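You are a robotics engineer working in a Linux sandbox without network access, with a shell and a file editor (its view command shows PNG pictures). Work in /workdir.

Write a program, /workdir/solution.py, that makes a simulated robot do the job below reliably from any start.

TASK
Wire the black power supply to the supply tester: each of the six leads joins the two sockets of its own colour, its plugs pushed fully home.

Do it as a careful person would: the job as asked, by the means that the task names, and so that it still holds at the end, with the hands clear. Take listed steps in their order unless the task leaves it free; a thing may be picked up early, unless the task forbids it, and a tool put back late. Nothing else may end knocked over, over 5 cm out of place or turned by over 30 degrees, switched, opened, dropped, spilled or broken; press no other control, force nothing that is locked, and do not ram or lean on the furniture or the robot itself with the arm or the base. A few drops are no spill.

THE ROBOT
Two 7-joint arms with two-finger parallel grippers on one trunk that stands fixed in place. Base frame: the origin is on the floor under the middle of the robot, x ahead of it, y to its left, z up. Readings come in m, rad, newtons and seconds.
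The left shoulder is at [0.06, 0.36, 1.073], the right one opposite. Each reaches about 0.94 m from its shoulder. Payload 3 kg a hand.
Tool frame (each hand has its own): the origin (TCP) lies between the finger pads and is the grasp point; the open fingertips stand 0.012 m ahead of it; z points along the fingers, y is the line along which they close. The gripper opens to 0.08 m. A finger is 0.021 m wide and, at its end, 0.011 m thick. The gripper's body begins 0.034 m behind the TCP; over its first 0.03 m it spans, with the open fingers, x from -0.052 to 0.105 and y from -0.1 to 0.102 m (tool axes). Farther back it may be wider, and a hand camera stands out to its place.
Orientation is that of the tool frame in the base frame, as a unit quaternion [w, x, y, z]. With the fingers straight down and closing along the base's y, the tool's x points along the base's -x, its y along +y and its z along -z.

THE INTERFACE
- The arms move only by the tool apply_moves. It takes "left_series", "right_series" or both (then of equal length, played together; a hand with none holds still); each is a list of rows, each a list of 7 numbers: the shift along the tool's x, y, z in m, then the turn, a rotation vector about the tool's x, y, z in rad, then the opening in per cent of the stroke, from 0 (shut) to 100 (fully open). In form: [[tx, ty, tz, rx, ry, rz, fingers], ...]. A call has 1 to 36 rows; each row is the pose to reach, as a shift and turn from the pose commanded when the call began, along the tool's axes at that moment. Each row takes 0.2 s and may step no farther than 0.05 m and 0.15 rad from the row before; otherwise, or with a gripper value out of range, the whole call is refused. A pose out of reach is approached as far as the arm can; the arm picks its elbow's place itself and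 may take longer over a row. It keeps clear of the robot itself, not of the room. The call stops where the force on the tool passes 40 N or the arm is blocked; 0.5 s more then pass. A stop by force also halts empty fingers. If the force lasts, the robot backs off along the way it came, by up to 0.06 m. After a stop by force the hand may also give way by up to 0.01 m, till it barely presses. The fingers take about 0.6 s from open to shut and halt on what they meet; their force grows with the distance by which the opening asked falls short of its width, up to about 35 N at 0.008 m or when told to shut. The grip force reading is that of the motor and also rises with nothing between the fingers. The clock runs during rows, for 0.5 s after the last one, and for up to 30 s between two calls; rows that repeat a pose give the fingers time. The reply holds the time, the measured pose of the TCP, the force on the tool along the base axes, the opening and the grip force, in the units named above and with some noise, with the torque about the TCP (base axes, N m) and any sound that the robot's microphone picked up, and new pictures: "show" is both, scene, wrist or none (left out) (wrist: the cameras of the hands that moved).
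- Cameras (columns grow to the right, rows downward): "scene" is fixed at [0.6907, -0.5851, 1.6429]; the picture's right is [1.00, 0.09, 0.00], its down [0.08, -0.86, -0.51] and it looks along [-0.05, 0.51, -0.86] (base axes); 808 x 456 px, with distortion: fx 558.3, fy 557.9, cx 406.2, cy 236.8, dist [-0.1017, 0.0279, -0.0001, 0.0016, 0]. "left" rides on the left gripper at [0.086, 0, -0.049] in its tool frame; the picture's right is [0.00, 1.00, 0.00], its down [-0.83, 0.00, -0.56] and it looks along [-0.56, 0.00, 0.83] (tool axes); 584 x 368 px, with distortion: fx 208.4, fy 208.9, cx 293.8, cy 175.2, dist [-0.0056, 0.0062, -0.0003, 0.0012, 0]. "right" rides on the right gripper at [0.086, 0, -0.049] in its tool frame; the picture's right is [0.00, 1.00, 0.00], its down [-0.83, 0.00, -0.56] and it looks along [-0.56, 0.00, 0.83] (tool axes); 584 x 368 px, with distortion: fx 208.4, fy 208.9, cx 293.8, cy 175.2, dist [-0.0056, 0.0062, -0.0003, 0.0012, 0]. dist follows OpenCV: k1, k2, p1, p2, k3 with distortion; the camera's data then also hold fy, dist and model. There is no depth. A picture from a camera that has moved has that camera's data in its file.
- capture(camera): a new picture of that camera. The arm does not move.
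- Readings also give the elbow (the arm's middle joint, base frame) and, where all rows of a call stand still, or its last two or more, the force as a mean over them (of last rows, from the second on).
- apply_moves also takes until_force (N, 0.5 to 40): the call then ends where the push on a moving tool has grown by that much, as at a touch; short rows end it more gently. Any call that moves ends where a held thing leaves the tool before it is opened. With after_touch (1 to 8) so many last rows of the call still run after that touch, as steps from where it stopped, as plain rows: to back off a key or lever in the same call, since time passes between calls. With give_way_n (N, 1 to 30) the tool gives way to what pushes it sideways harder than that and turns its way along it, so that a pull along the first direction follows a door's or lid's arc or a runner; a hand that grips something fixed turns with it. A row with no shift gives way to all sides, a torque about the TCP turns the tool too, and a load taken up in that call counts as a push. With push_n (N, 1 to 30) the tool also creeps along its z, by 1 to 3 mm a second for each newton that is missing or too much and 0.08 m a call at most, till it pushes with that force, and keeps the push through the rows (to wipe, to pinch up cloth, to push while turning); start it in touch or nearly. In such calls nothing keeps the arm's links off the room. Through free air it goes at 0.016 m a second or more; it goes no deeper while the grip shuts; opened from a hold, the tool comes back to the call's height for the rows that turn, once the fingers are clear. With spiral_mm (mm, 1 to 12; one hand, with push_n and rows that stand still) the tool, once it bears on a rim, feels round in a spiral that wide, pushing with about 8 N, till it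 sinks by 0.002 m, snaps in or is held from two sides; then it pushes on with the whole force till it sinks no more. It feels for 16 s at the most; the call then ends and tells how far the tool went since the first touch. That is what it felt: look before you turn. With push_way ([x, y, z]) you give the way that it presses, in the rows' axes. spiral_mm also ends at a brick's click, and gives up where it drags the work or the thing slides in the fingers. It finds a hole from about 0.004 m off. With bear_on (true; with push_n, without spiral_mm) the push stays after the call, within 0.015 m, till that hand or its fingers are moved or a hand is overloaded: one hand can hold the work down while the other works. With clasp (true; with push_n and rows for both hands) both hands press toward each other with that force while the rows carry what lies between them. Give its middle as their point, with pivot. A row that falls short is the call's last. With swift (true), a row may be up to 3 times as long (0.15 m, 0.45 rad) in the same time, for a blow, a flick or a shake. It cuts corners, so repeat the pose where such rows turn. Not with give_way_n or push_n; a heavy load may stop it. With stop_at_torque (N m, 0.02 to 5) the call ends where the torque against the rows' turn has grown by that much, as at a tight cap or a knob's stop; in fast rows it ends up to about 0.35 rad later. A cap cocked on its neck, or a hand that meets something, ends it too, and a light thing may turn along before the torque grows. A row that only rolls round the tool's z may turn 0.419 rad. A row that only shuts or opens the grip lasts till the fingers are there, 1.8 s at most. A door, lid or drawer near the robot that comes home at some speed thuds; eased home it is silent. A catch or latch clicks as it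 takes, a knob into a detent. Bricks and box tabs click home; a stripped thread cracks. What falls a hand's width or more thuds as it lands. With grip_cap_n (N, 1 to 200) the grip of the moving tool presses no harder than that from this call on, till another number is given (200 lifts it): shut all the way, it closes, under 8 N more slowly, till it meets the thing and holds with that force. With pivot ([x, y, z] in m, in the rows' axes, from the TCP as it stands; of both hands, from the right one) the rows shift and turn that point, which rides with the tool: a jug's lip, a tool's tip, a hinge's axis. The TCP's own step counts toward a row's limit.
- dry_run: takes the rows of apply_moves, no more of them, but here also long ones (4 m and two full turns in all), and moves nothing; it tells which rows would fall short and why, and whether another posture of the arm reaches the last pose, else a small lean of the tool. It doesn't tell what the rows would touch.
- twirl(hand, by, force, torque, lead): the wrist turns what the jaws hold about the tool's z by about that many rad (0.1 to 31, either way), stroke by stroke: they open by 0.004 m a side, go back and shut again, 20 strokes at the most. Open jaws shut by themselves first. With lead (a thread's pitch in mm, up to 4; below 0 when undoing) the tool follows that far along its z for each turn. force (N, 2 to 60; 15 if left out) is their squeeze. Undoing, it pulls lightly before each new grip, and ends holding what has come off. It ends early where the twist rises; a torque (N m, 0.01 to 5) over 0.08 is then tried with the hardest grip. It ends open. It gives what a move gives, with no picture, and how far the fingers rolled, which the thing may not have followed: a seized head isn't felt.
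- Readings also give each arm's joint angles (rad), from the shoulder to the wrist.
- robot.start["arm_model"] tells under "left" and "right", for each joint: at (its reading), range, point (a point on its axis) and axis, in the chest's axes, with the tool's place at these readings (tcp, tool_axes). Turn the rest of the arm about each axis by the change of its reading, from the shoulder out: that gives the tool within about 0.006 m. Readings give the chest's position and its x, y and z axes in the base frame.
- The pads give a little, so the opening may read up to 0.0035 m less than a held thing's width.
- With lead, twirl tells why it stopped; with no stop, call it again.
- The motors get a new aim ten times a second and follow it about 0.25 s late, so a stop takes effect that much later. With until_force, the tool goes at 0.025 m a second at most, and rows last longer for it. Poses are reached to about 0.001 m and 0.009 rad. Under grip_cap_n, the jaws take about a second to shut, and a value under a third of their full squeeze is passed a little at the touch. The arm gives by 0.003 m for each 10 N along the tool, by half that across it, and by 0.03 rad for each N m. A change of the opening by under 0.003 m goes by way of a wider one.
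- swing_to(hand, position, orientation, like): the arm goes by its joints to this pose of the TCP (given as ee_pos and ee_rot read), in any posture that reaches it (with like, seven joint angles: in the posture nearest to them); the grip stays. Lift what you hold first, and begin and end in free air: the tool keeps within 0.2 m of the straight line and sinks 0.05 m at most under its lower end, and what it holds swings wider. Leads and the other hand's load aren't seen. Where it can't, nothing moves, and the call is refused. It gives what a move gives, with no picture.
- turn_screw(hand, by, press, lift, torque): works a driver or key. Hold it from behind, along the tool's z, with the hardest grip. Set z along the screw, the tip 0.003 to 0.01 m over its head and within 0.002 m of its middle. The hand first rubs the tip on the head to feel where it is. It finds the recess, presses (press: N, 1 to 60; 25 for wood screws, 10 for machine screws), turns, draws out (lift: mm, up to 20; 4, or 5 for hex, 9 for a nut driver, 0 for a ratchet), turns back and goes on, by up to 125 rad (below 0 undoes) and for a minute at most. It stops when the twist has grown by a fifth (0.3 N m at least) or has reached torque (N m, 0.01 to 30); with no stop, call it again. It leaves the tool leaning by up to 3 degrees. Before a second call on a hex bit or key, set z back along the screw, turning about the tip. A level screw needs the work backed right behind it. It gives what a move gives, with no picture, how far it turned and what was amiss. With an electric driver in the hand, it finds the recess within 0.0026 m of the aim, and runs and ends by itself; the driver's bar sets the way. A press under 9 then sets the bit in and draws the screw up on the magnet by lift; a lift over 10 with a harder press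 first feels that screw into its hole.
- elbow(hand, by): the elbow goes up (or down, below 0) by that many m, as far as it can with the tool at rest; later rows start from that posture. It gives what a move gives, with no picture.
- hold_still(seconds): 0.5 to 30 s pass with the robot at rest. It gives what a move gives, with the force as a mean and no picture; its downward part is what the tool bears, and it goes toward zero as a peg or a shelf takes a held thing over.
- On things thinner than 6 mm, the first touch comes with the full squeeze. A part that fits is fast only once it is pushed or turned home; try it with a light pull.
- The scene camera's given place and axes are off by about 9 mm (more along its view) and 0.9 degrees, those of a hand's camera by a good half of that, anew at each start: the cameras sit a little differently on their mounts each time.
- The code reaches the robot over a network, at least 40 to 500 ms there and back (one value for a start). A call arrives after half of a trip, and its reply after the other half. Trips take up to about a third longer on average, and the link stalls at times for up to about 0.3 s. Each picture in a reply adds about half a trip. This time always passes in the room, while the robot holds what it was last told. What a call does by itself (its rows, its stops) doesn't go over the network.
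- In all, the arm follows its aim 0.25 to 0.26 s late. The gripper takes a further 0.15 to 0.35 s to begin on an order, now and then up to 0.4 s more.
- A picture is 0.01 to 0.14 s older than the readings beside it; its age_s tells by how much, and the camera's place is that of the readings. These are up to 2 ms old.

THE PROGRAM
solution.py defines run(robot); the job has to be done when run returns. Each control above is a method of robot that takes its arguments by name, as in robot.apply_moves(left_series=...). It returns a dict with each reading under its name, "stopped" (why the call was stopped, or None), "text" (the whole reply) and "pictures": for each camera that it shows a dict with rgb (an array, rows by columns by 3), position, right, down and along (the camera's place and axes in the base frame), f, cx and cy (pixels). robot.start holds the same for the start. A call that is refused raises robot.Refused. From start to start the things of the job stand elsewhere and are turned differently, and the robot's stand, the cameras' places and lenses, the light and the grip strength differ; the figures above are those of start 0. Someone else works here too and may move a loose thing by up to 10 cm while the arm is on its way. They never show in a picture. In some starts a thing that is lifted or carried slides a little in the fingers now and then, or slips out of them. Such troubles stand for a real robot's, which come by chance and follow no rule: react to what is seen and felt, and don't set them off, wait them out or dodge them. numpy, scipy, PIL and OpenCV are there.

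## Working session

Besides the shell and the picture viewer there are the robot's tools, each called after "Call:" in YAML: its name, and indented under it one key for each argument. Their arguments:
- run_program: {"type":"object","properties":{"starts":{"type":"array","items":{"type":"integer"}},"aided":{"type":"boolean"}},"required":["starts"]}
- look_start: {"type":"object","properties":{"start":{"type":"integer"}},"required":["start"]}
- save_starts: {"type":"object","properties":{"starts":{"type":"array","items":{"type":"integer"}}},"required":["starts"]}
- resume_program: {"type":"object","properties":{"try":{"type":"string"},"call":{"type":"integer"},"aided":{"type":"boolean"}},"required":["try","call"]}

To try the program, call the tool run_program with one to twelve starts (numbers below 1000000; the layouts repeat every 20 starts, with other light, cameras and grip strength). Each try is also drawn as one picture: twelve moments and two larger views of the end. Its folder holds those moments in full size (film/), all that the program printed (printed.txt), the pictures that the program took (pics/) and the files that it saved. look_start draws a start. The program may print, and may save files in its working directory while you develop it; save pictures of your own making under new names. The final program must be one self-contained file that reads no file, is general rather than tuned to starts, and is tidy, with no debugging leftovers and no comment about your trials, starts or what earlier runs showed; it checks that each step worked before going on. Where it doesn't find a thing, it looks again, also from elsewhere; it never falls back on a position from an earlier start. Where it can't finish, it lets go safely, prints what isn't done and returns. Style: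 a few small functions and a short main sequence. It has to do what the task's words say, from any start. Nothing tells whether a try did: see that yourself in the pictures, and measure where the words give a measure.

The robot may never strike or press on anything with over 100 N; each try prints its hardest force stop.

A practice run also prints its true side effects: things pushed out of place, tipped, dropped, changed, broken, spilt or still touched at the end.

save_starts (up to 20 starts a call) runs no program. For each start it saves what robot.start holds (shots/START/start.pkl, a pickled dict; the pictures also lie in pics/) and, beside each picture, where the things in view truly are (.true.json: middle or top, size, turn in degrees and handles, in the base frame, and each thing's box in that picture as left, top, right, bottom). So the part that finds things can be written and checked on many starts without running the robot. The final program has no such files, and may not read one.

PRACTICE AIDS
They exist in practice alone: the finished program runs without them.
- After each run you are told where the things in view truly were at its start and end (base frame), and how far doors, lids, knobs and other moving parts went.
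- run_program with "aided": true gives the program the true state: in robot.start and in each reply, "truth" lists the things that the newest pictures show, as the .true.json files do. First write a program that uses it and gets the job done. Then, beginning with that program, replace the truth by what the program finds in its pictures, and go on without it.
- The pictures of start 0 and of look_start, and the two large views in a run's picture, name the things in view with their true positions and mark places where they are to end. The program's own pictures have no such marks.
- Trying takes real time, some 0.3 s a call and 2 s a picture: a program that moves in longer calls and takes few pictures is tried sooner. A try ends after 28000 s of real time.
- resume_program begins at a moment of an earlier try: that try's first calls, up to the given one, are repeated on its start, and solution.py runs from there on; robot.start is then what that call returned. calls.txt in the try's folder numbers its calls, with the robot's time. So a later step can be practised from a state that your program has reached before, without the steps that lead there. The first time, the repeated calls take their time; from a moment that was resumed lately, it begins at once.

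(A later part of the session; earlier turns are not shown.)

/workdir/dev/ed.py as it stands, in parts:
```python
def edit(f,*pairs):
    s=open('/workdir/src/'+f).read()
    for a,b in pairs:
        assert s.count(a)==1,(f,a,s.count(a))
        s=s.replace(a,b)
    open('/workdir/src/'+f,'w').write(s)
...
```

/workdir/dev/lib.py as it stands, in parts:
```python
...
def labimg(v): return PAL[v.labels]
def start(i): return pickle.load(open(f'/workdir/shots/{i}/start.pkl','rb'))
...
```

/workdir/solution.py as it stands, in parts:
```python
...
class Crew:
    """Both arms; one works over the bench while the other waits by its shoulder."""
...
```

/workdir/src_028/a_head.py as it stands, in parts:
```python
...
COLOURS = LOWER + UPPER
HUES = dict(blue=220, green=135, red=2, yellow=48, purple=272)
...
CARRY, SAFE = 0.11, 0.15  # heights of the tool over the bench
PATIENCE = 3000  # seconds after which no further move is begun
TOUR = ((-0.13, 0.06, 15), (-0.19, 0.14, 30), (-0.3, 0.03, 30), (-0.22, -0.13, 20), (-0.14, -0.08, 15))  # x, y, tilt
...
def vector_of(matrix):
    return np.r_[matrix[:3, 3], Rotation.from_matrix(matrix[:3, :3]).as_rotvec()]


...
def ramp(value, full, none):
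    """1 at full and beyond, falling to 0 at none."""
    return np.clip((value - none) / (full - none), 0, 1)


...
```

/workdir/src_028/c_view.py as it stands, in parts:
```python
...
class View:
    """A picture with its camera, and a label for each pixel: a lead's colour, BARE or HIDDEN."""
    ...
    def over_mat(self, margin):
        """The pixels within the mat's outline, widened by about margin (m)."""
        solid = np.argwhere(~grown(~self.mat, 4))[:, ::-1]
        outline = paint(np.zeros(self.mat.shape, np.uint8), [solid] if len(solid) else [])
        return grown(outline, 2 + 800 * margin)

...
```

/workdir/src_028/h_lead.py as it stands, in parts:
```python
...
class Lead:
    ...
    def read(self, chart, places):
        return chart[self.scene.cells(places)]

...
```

View /workdir/runs/028_start102/film.png

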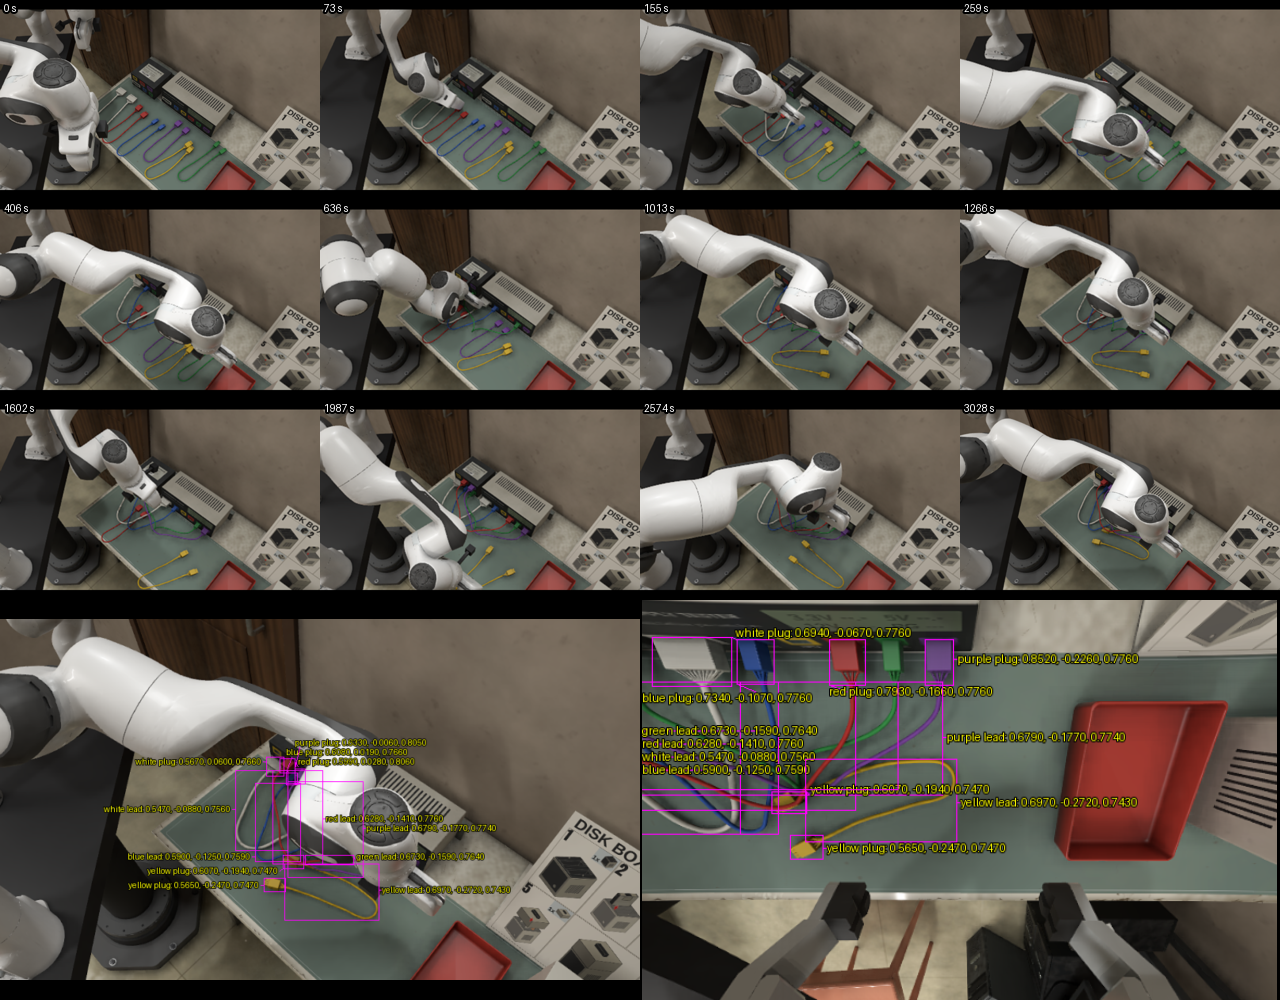

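```bash
cd /workdir/dev; sed -n 30,113p ../src/c_view.py; ls ../runs/028_start102/pics | grep png | sort -n | awk '{printf "%s ", $0}' | sed 's/_right.png/r/g; s/_left.png/l/g' | cut -c1-1700; echo; cat ../runs/028_start102/pics/998_right.json | tr -d ' \n'; cat > t71.py <<'EOF'
from lib import *
def pic(run,name):
    d=json.load(open(f'/workdir/runs/{run}/pics/{name}.json')); d['rgb']=cv2.imread(f'/workdir/runs/{run}/pics/{name}.png')[...,::-1].copy(); return d
EOF
```

```text
    return parts


class View:
    """A picture with its camera, and a label for each pixel: a lead's colour, BARE or HIDDEN."""

    def __init__(self, picture, mount=np.zeros(6), tool=None, width=0.08):
        self.picture, self.mount, self.tool, self.width = picture, mount, tool, float(width)
        axes = Rotation.from_matrix(np.column_stack([picture[k] for k in ("right", "down", "along")]))
        self.nominal = pose(picture["position"], axes.as_rotvec())
        self.matrix = np.array([[picture["f"], 0, picture["cx"]], [0, picture["fy"], picture["cy"]], [0, 0, 1]])
        self.classify()

    @property
    def camera(self):
        return nudged(self.nominal, self.mount)

    def project(self, points, mount=None):
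        camera = self.camera if mount is None else nudged(self.nominal, mount)
        local = (np.asarray(points, float) - camera[:3, 3]) @ camera[:3, :3]
        x, y = (np.clip(local[..., k] / np.maximum(local[..., 2], 1e-4), -2.5, 2.5) for k in (0, 1))
        k1, k2, p1, p2, k3 = self.picture["dist"]
        r = x * x + y * y
        scale = 1 + r * (k1 + r * (k2 + r * k3))
        bent = np.stack([x * scale + 2 * p1 * x * y + p2 * (r + 2 * x * x),
                         y * scale + 2 * p2 * x * y + p1 * (r + 2 * y * y)], -1)
        return bent * self.matrix.diagonal()[:2] + self.matrix[:2, 2]

    def ground(self, pixels, height):
        """Where the rays through the pixels meet a level plane."""
        flat = cv2.undistortPoints(np.asarray(pixels, float).reshape(-1, 1, 2), self.matrix,
                                   np.array(self.picture["dist"], float)).reshape(-1, 2)
        camera = self.camera
        rays = np.c_[flat, np.ones(len(flat))] @ camera[:3, :3].T
        return camera[:3, 3] + rays * (height - camera[2, 3]) / np.minimum(rays[:, 2:], -1e-3)

    def rectified(self, image, corner, cell, shape):
        """An image's values on a grid of cells in the x-y plane of a pose: rows along x, columns along y."""
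        plane = between(self.camera, corner)[:3, (1, 0, 3)] * (cell, cell, 1)
        maps = cv2.initUndistortRectifyMap(self.matrix, np.array(self.picture["dist"], float),
                                           np.linalg.inv(plane), np.eye(3), shape[::-1], cv2.CV_32FC1)
        return cv2.remap(image, *maps, cv2.INTER_NEAREST, borderValue=HIDDEN)

    def scale(self, point):
        """Pixels per metre at a point."""
        return self.matrix[0, 0] / max(0.02, between(self.camera, pose(point))[2, 3])

    def gripper_mask(self):
        mask = np.zeros(self.picture["rgb"].shape[:2], np.uint8)
        if self.tool is not None:
            parts = finger_parts(self.width) + finger_parts(self.width + 0.006)
            paint(mask, [self.project(carry(self.tool, part)) for part in parts])
            mask[int(self.project(carry(self.tool, (0.018, 0, -0.036)))[1]) - 3:] = 1
        return mask > 0

    def classify(self):
        """Balance the colours on the grey-green mat, then label the pixels by hue."""
        rgb = cv2.GaussianBlur(self.picture["rgb"].astype(np.float32), (0, 0), 0.6) + 1
        hidden = self.gripper_mask()
        hue, saturation, value = cv2.split(cv2.cvtColor(rgb, cv2.COLOR_RGB2HSV))
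        redness = rgb[..., 0] / rgb[..., 1]
        dull = (saturation < 0.3) & (value > 50) & ~hidden & (rgb[..., 2] < 1.08 * rgb[..., 1])
        floor = np.percentile(redness[dull], 8) if dull.any() else 1
        mat = dull & (redness < floor + 0.05)
        self.rgb = rgb / (np.median(rgb[mat], 0) / MAT_TINT if mat.any() else 128).astype(np.float32)
        hue, saturation, value = cv2.split(cv2.cvtColor(self.rgb, cv2.COLOR_RGB2HSV))
        neutral = (self.rgb[..., 0] > 0.915 * self.rgb[..., 1]) & (saturation < 0.25) & (value > 0.6)
        self.labels = np.full(hue.shape, BARE, np.int16)
        self.labels[grown(~grown(~neutral, 1), 1)] = COLOURS.index("white")
        for colour, middle in HUES.items():
            near = np.abs((hue - middle + 180) % 360 - 180) < (16 if colour in ("red", "yellow") else 26)
            self.labels[near & (saturation > 0.38) & (value > 0.25)] = COLOURS.index(colour)
        self.labels[hidden] = HIDDEN
        self.mat = (np.abs(hue - 160) < 45) & (saturation > 0.1) & (saturation < 0.3) & (value > 0.5) & ~hidden

    def over_mat(self, margin):
        """The pixels within the mat's outline, widened by about margin (m)."""
        solid = np.argwhere(~grown(~self.mat, 4))[:, ::-1]
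        outline = paint(np.zeros(self.mat.shape, np.uint8), [solid] if len(solid) else [])
        return grown(outline, 2 + 800 * margin)

    def mask(self, colour):
        return self.labels == COLOURS.index(colour)

000l 000r 000_scene.png 007l 010l 012l 015l 019l 021l 024l 026l 028l 032l 046l 061r 066r 068r 071r 075r 081r 083r 086r 088r 090r 093r 105r 120r 122r 124r 127r 129r 134r 146r 161l 163l 166l 168l 170l 177r 188r 202r 204r 206r 208r 211r 216r 234r 236r 238r 240r 242r 248r 259r 273r 275r 277r 279r 281r 285r 293r 309l 311l 313l 315l 317l 325r 327r 329r 331r 333r 336r 338r 340r 342r 345r 349r 351r 353r 355r 357r 362r 381r 383r 385r 387r 389r 394r 409r 411r 413r 415r 417r 422r 424r 426r 428r 430r 435r 450r 452r 454r 456r 458r 463r 475r 477r 479r 481r 483r 487r 490r 492r 494r 496r 500r 502r 504r 506r 508r 513r 525r 527r 529r 531r 533r 538r 544r 546r 548r 550r 552r 556r 558r 560r 562r 564r 568r 570r 572r 574r 576r 581r 599r 601r 603r 605r 607r 612r 630r 632r 634r 636r 638r 641r 651r 665l 667l 669l 671l 673l 680r 690r 702l 704l 706l 708l 710l 717r 735r 737r 739r 741r 743r 745r 756r 767r 769r 771r 773r 775r 777r 794r 796r 798r 800r 802r 804r 814r 825r 827r 829r 831r 833r 837r 839r 842r 844r 846r 850r 852r 854r 856r 858r 862r 868r 870r 872r 874r 876r 880r 882r 884r 886r 888r 891r 909r 911r 913r 915r 917r 925l 927l 929l 931l 933l 939r 945r 947r 949r 952r 954r 958r 960r 962r 964r 966r 974l 976l 978l 980l 982l 988r 994r 996r 998r 1000r 1002r 1006r 1008r 1010r 1012r 1015r 1017r 1033r 1035r 1037r 1039r 1041r 1043r 1053r 1055r 1057r 1059r 1061r 1064r 1080r 1082r 1084r 1086r 1088r 1092r 1098r 1100r 1102r 1105r 1107r 1111r 1117r 1119r 1121r 1123r 1125r 1127r 1131r 1133r 1135r 1137r 1139r 1144r 1150r 1152r 1154r 1156r 1158r 1162r 1171r 1173r 1175r 1177r 1179r 1183r 1190r 1192r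 1194r 1196r 1198r 1200r 1209r 1211r 1213r 1215r 1217r 1221r 1239r 1241r 1243r 1245r 1248r 1252r 1254r 1256r 1258r 1260

{"position":[0.6166,-0.328,1.0254],"right":[0.7043,-0.7099,-0.0009],"down":[-0.7077,-0.7021,0.079],"along":[-0.0567,-0.055,-0.9969],"f":208.4,"cx":293.8,"cy":175.2,"fy":208.9,"dist":[-0.0056,0.0062,-0.0003,0.0012,0],"model":"radial","age_s":0.036}
```

```bash
cd /workdir/dev; cat >> t71.py <<'EOF'
if __name__=='__main__':
    ims=[]
    for n in ('351_right','355_right','357_right','362_right'):
        p=pic('028_start102',n); v=View(p); ims.append(np.hstack([p['rgb'],labimg(v)]))
        h,s,val=cv2.split(cv2.cvtColor(v.rgb,cv2.COLOR_RGB2HSV)); m=(np.abs(h-50)<30)&(s>.2)&v.over_mat(0)&(val>.25)
        print(n,m.sum(),'hue',np.percentile(h[m],(10,50,90)),'sat',np.percentile(s[m],(10,50,90)),'val',np.percentile(val[m],(10,50,90)),'gain',np.median(p['rgb']/v.rgb,(0,1)))
    cv2.imwrite('/workdir/v/a.png',np.vstack(ims)[...,::-1])
EOF
python t71.py
```

```text
351_right 5254 hue [41.855 51.385 67.648] sat [0.21  0.392 0.696] val [0.661 1.05  1.38 ] gain [195.41  180.733 175.504]
355_right 6965 hue [25.545 47.271 70.648] sat [0.208 0.262 0.538] val [0.36  1.017 1.318] gain [205.35  189.516 184.004]
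357_right 2831 hue [51.928 60.362 70.131] sat [0.292 0.506 0.592] val [0.661 1.137 1.511] gain [181.982 167.865 162.939]
362_right 6761 hue [22.042 51.216 61.024] sat [0.267 0.528 0.663] val [0.571 1.048 1.423] gain [178.498 164.879 159.903]
```

View /workdir/v/a.png

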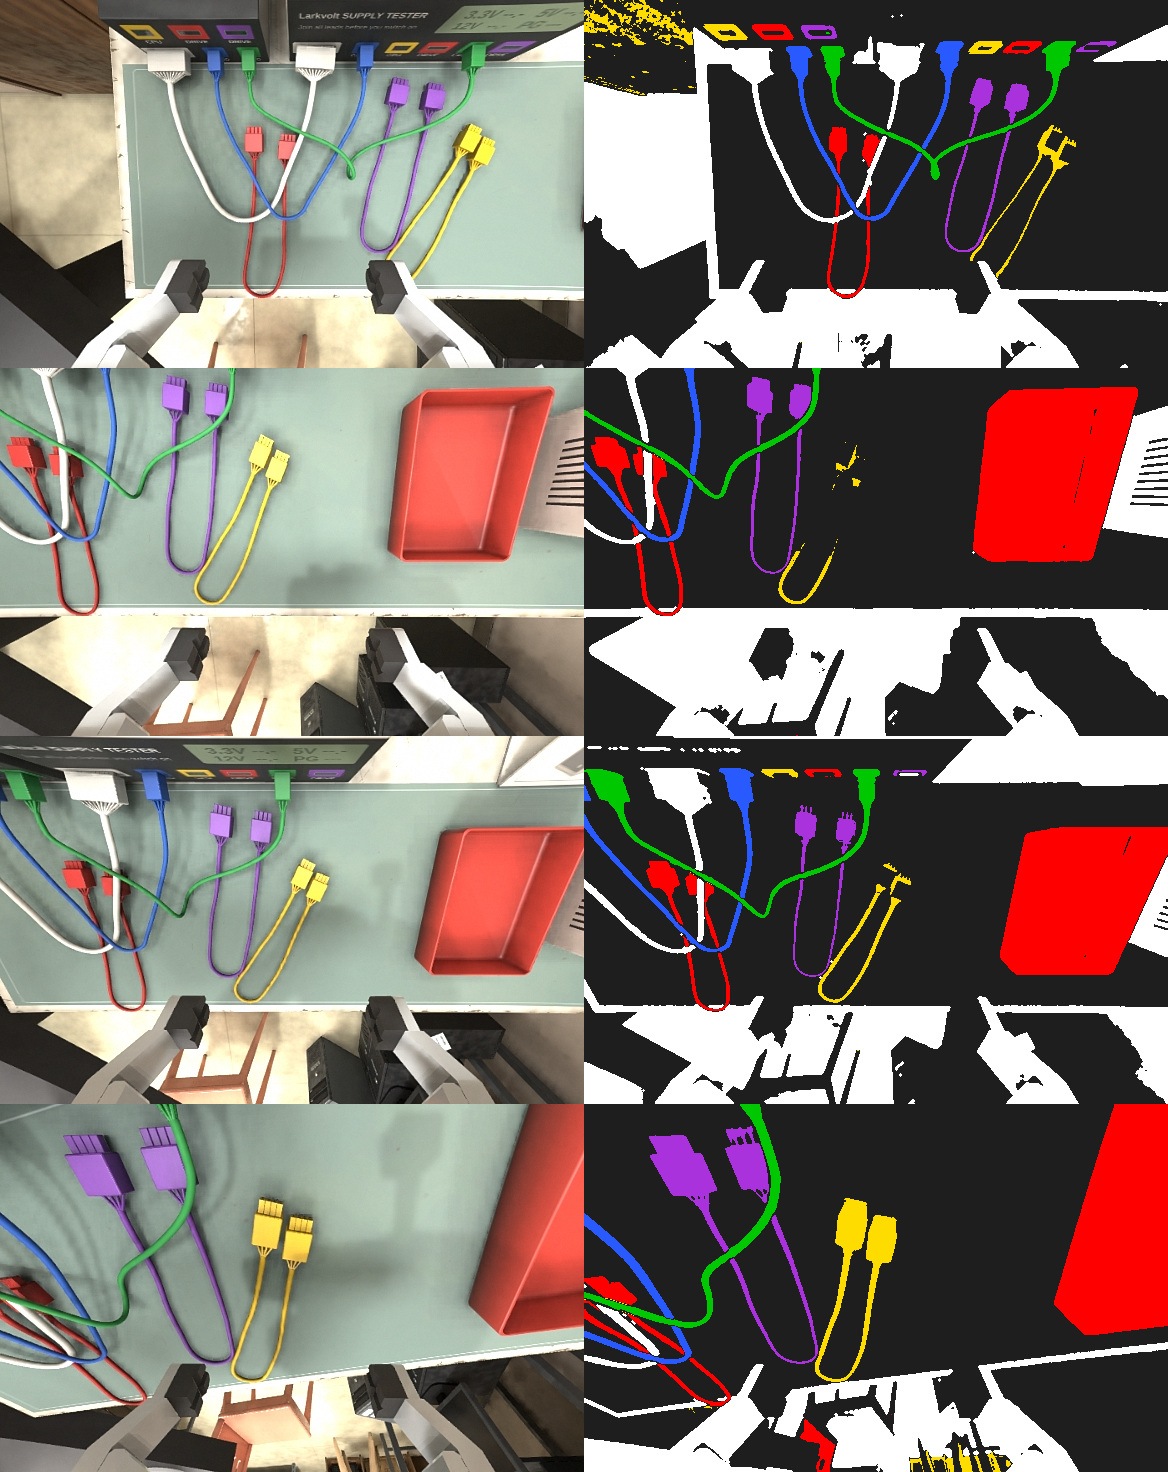

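```bash
cd /workdir/dev; cat > /tmp/e1.py <<'EOF'
from ed import *
edit('c_view.py',
("""        for colour, middle in HUES.items():
            near = np.abs((hue - middle + 180) % 360 - 180) < (16 if colour in ("red", "yellow") else 26)
            self.labels[near & (saturation > 0.38) & (value > 0.25)] = COLOURS.index(colour)
""","""        glare = ramp(rgb.max(2), 235, 205)  # overexposure makes colours pale, and yellow greenish
        for colour, middle in HUES.items():
            drift = 9 * glare * (colour == "yellow")
            near = np.abs((hue - middle - drift + 180) % 360 - 180) < drift + (16 if colour in ("red", "yellow") else 26)
            self.labels[near & (saturation > 0.38 - 0.06 * glare) & (value > 0.25)] = COLOURS.index(colour)
"""))
EOF
PYTHONPATH=. python /tmp/e1.py; cat > t72.py <<'EOF'
from t71 import *
old={}; exec(compile(open('/workdir/src_028/solution.txt').read(),'old','exec'),old)
ims=[]
for n in ('351_right','355_right','357_right','996_right','998_right','1002_right'):
    p=pic('028_start102',n); v=View(p); ims.append(np.hstack([p['rgb'],labimg(v)])[:300])
cv2.imwrite('/workdir/v/a.png',np.vstack([np.hstack(ims[k:k+2])[:,:] for k in (0,2,4)])[...,::-1])
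for s in range(100,112):
    names=sorted(f[:-4] for f in os.listdir(f'/workdir/runs/028_start{s}/pics') if f.endswith('t.png'))[::25]; ch=tot=0
    for n in names:
        p=pic(f'028_start{s}',n); a,b=old['View'](p),View(p); m=a.over_mat(0); ch+=((a.labels!=b.labels)&m).sum(); tot+=((a.labels>0)&m).sum()
    print(s,round(100*ch/tot,1),end='% ')
EOF
python t72.py; cat > t73.py <<'EOF'
import numpy as np
R={100:"569 127 -43;698 0 -45;601 96 -44;796 -100 -48;610 88 -43;737 -40 -46;635 63 -45;857 -159 -46;567 130 -42;767 -70 -46",
101:"556 141 -43;694 4 -45;588 110 -44;794 -96 -45;597 101 -44;734 -36 -46;622 76 -44;853 -155 -46;554 144 -44;764 -66 -47",
103:"494 62 -44;612 -59 -47;526 31 -45;710 -161 -47;535 22 -44;651 -100 -47;560 -3 -45;768 -222 -47;492 64 -44;681 -130 -47",
104:"488 66 -41;613 -58 -46;520 36 -45;711 -160 -47;529 28 -44;652 -99 -48;554 2 -45;769 -220 -47;486 70 -44;682 -129 -46",
105:"494 62 -44;618 -65 -49;526 31 -45;711 -171 -49;535 22 -43;655 -107 -51;559 -5 -43;766 -234 -50;493 63 -39;683 -139 -49",
106:"564 132 -43;692 -3 -48;596 101 -45;790 -105 -47;604 92 -44;731 -43 -49;630 67 -45;847 -166 -48;563 134 -40;761 -74 -48",
107:"529 98 -45;658 -32 -46;561 66 -45;755 -133 -46;569 58 -44;697 -72 -47;595 32 -45;814 -193 -46;527 100 -44;726 -103 -46",
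108:"489 66 -43;623 -67 -45;521 35 -45;723 -167 -45;530 27 -44;663 -107 -47;555 1 -42;783 -226 -45;487 69 -43;693 -137 -46",
109:"564 132 -43;697 -1 -46;595 100 -44;796 -102 -46;605 92 -42;736 -41 -50;631 66 -41;854 -162 -47;562 134 -44;766 -72 -47",
110:"572 55 -44;694 -71 -51;604 24 -45;789 -176 -49;612 15 -43;733 -113 -50;638 -10 -44;845 -239 -49;570 57 -43;761 -144 -50",
111:"554 73 -43;681 -56 -48;586 42 -45;776 -159 -51;594 31 -40;719 -97 -51;619 8 -45;835 -220 -48;552 75 -43;749 -128 -48"}
print()
for s,t in R.items():
    P=np.array([r.split() for r in t.split(';')],float); o=[]
    for Q in (P[::2],P[1::2]):
        u=np.linalg.svd(Q[:,:2]-Q[:,:2].mean(0))[2][0]; u*=np.sign(u[0]); d=Q[:,:2]@(-u[1],u[0])
        o.append(f"{(d-np.sort(d)[-2]).round(1)} yaw {(Q[:,2]-np.degrees(np.arctan2(u[1],u[0]))).round().astype(int)}")
    print(s,' | '.join(o))
EOF
python t73.py
```

```text
100 0.0% 101 0.0% 102 4.9% 103 0.0% 104 0.0% 105 0.5% 106 0.0% 107 0.0% 108 0.0% 109 0.0% 110 0.0% 111 0.0% 
100 [-0.7 -0.6  0.  -0.4  0. ] yaw [ 1  0  1 -1  2] | [ 0.  -1.3 -0.7  0.1 -0.7] yaw [ 0 -3 -1 -1 -1]
101 [-0.5  0.  -0.1 -0.2  0.2] yaw [2 1 1 1 1] | [0. 0. 0. 0. 0.] yaw [ 0  0 -1 -1 -2]
103 [-0.2  0.1  0.  -0.3 -0.2] yaw [1 0 1 0 1] | [-0.2  0.  -0.4 -0.3  0.5] yaw [-1 -1 -1 -1 -1]
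104 [-1.5 -0.5  0.1 -1.   0. ] yaw [ 3 -1  0 -1  0] | [ 0.  -0.2 -0.4 -0.1  0.4] yaw [ 0 -1 -2 -1  0]
105 [-1.1  0.   0.1 -1.7 -1.1] yaw [2 1 3 3 7] | [-0.2 -0.   0.  -0.1  0. ] yaw [ 0  0 -2 -1  0]
106 [-0.6  0.  -0.7 -0.1  0.1] yaw [2 0 1 0 5] | [-0.8  0.  -0.1 -0.7  0.3] yaw [-2 -1 -3 -2 -2]
107 [0. 0. 0. 0. 0.] yaw [0 0 1 0 1] | [-0.2 -0.7  0.   0.  -0.7] yaw [ 0  0 -1  0  0]
108 [-0.7 -0.3  0.3 -0.6  0. ] yaw [2 0 1 3 2] | [ 0.  -0.4 -0.2  0.  -0.3] yaw [ 0  0 -2  0 -1]
109 [-0.  -1.1  0.3  0.  -0. ] yaw [2 1 3 4 1] | [ 0.   0.3 -0.  -0.1 -0.2] yaw [ 0  0 -4 -1 -1]
110 [-0.1  0.3 -0.5  0.  -0.1] yaw [1 0 2 1 2] | [-1.  -0.4  0.  -0.7  0.1] yaw [-3 -1 -2 -1 -2]
111 [-0.3  0.5 -1.5  0.  -0.3] yaw [2 0 5 0 2] | [-0.2 -1.3 -0.5  0.   0.2] yaw [-1 -4 -4 -1 -1]
```

View /workdir/v/a.png

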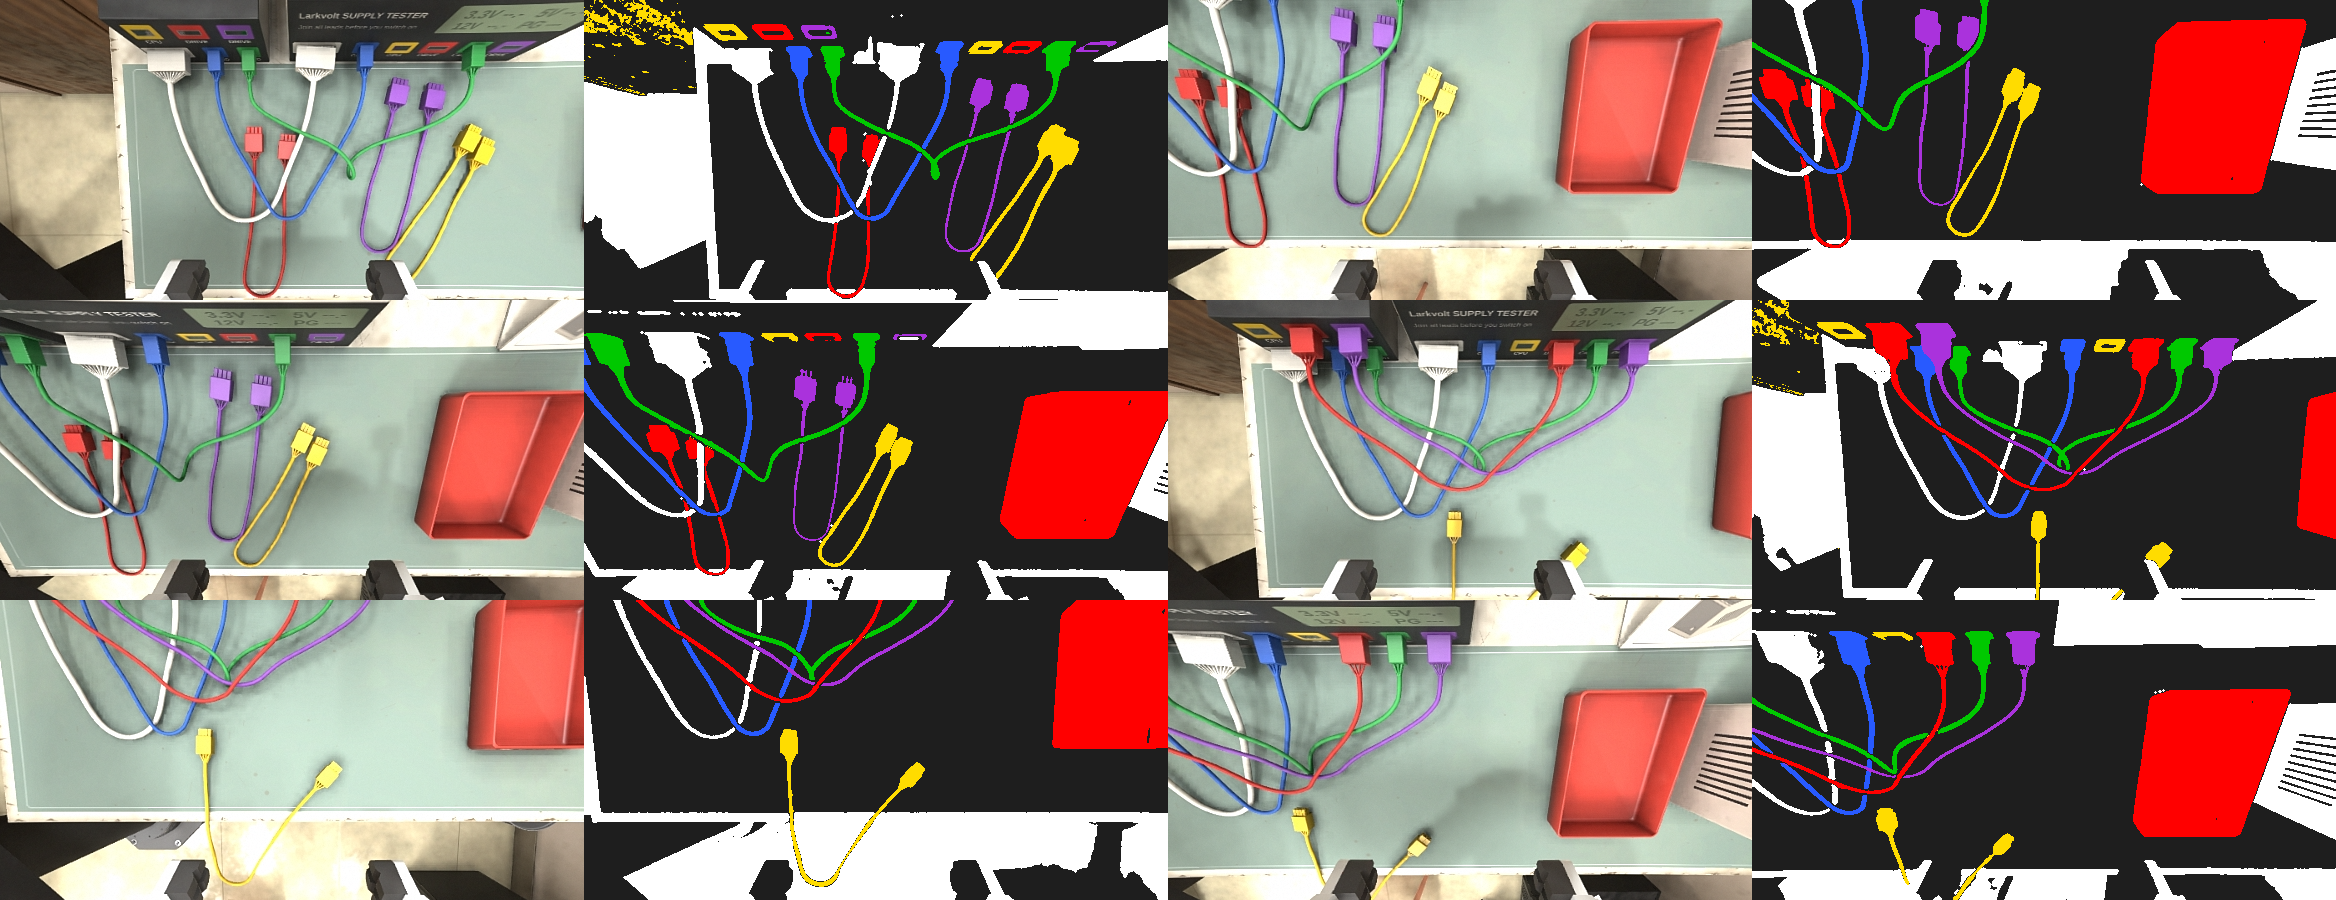

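View /workdir/runs/028_start105/film.png

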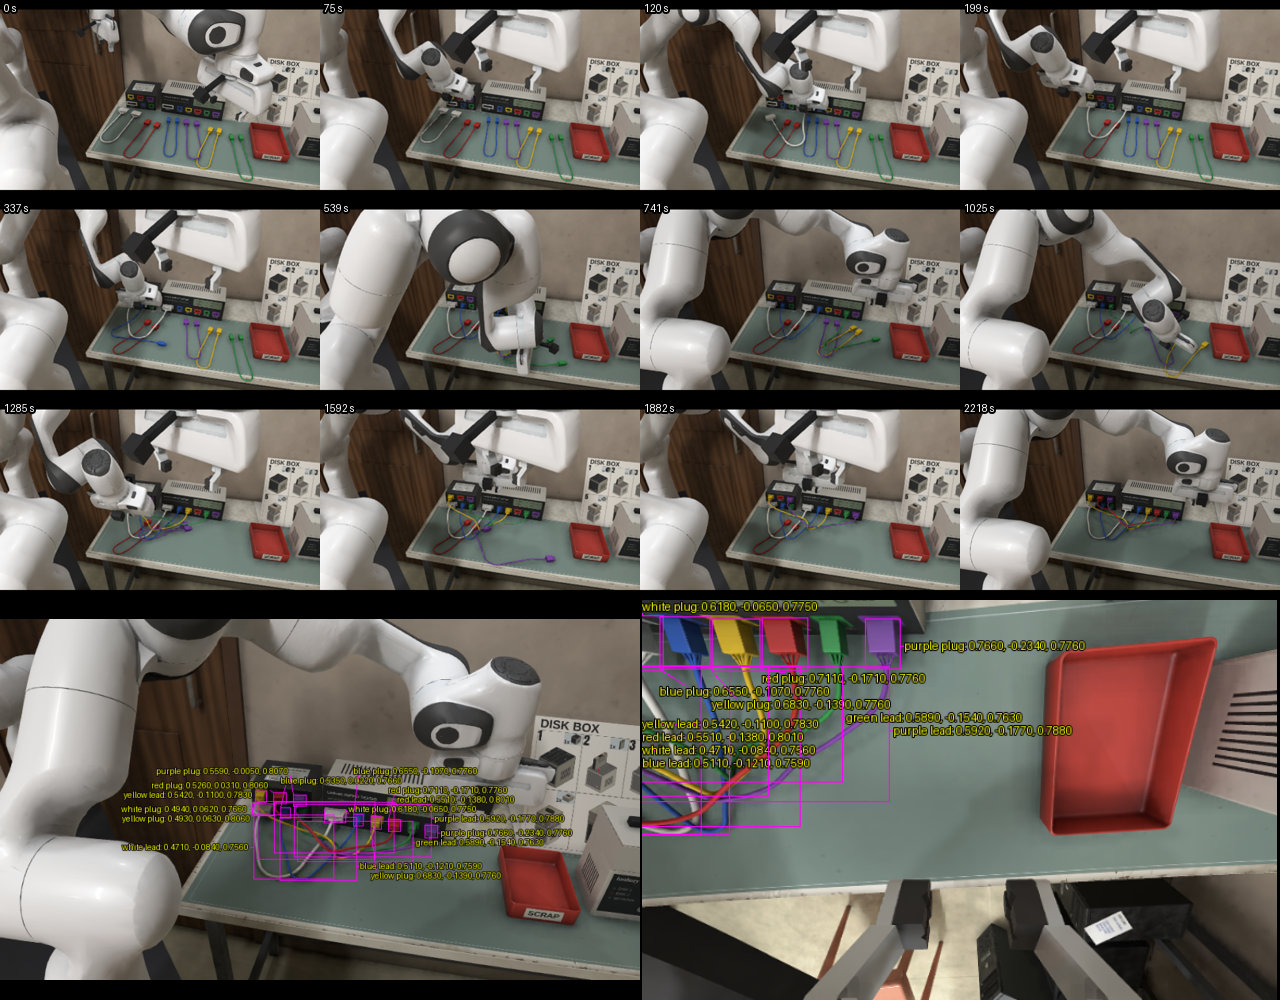

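```bash
cd /workdir; sed -i 's/^PATIENCE = 3000/PATIENCE = 2700/' src/a_head.py; python dev/strip.py; rm -rf src_029; cp -r src src_029; cp solution.py src_029/solution.txt; diff src_028/solution.txt solution.py; python -c "
import pickle, importlib.util as u; s=u.spec_from_file_location('s','solution.py'); m=u.module_from_spec(s); s.loader.exec_module(m)
class R: start=pickle.load(open('shots/3/start.pkl','rb'))
print(m.vector_of(m.Crew(R).bench.frame).round(3))"
```

```text
unused globals {'run'}
unused methods []
unused attrs set()
1973 lines; longest 150
54c54
< PATIENCE = 3000  # seconds after which no further move is begun
---
> PATIENCE = 2700  # seconds after which no further move is begun
377a378
>         glare = ramp(rgb.max(2), 235, 205)  # overexposure makes colours pale, and yellow greenish
379,380c380,382
<             near = np.abs((hue - middle + 180) % 360 - 180) < (16 if colour in ("red", "yellow") else 26)
<             self.labels[near & (saturation > 0.38) & (value > 0.25)] = COLOURS.index(colour)
---
>             drift = 9 * glare * (colour == "yellow")
>             near = np.abs((hue - middle - drift + 180) % 360 - 180) < drift + (16 if colour in ("red", "yellow") else 26)
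>             self.labels[near & (saturation > 0.38 - 0.06 * glare) & (value > 0.25)] = COLOURS.index(colour)
[ 0.683 -0.152  0.74   0.     0.     0.733]
```

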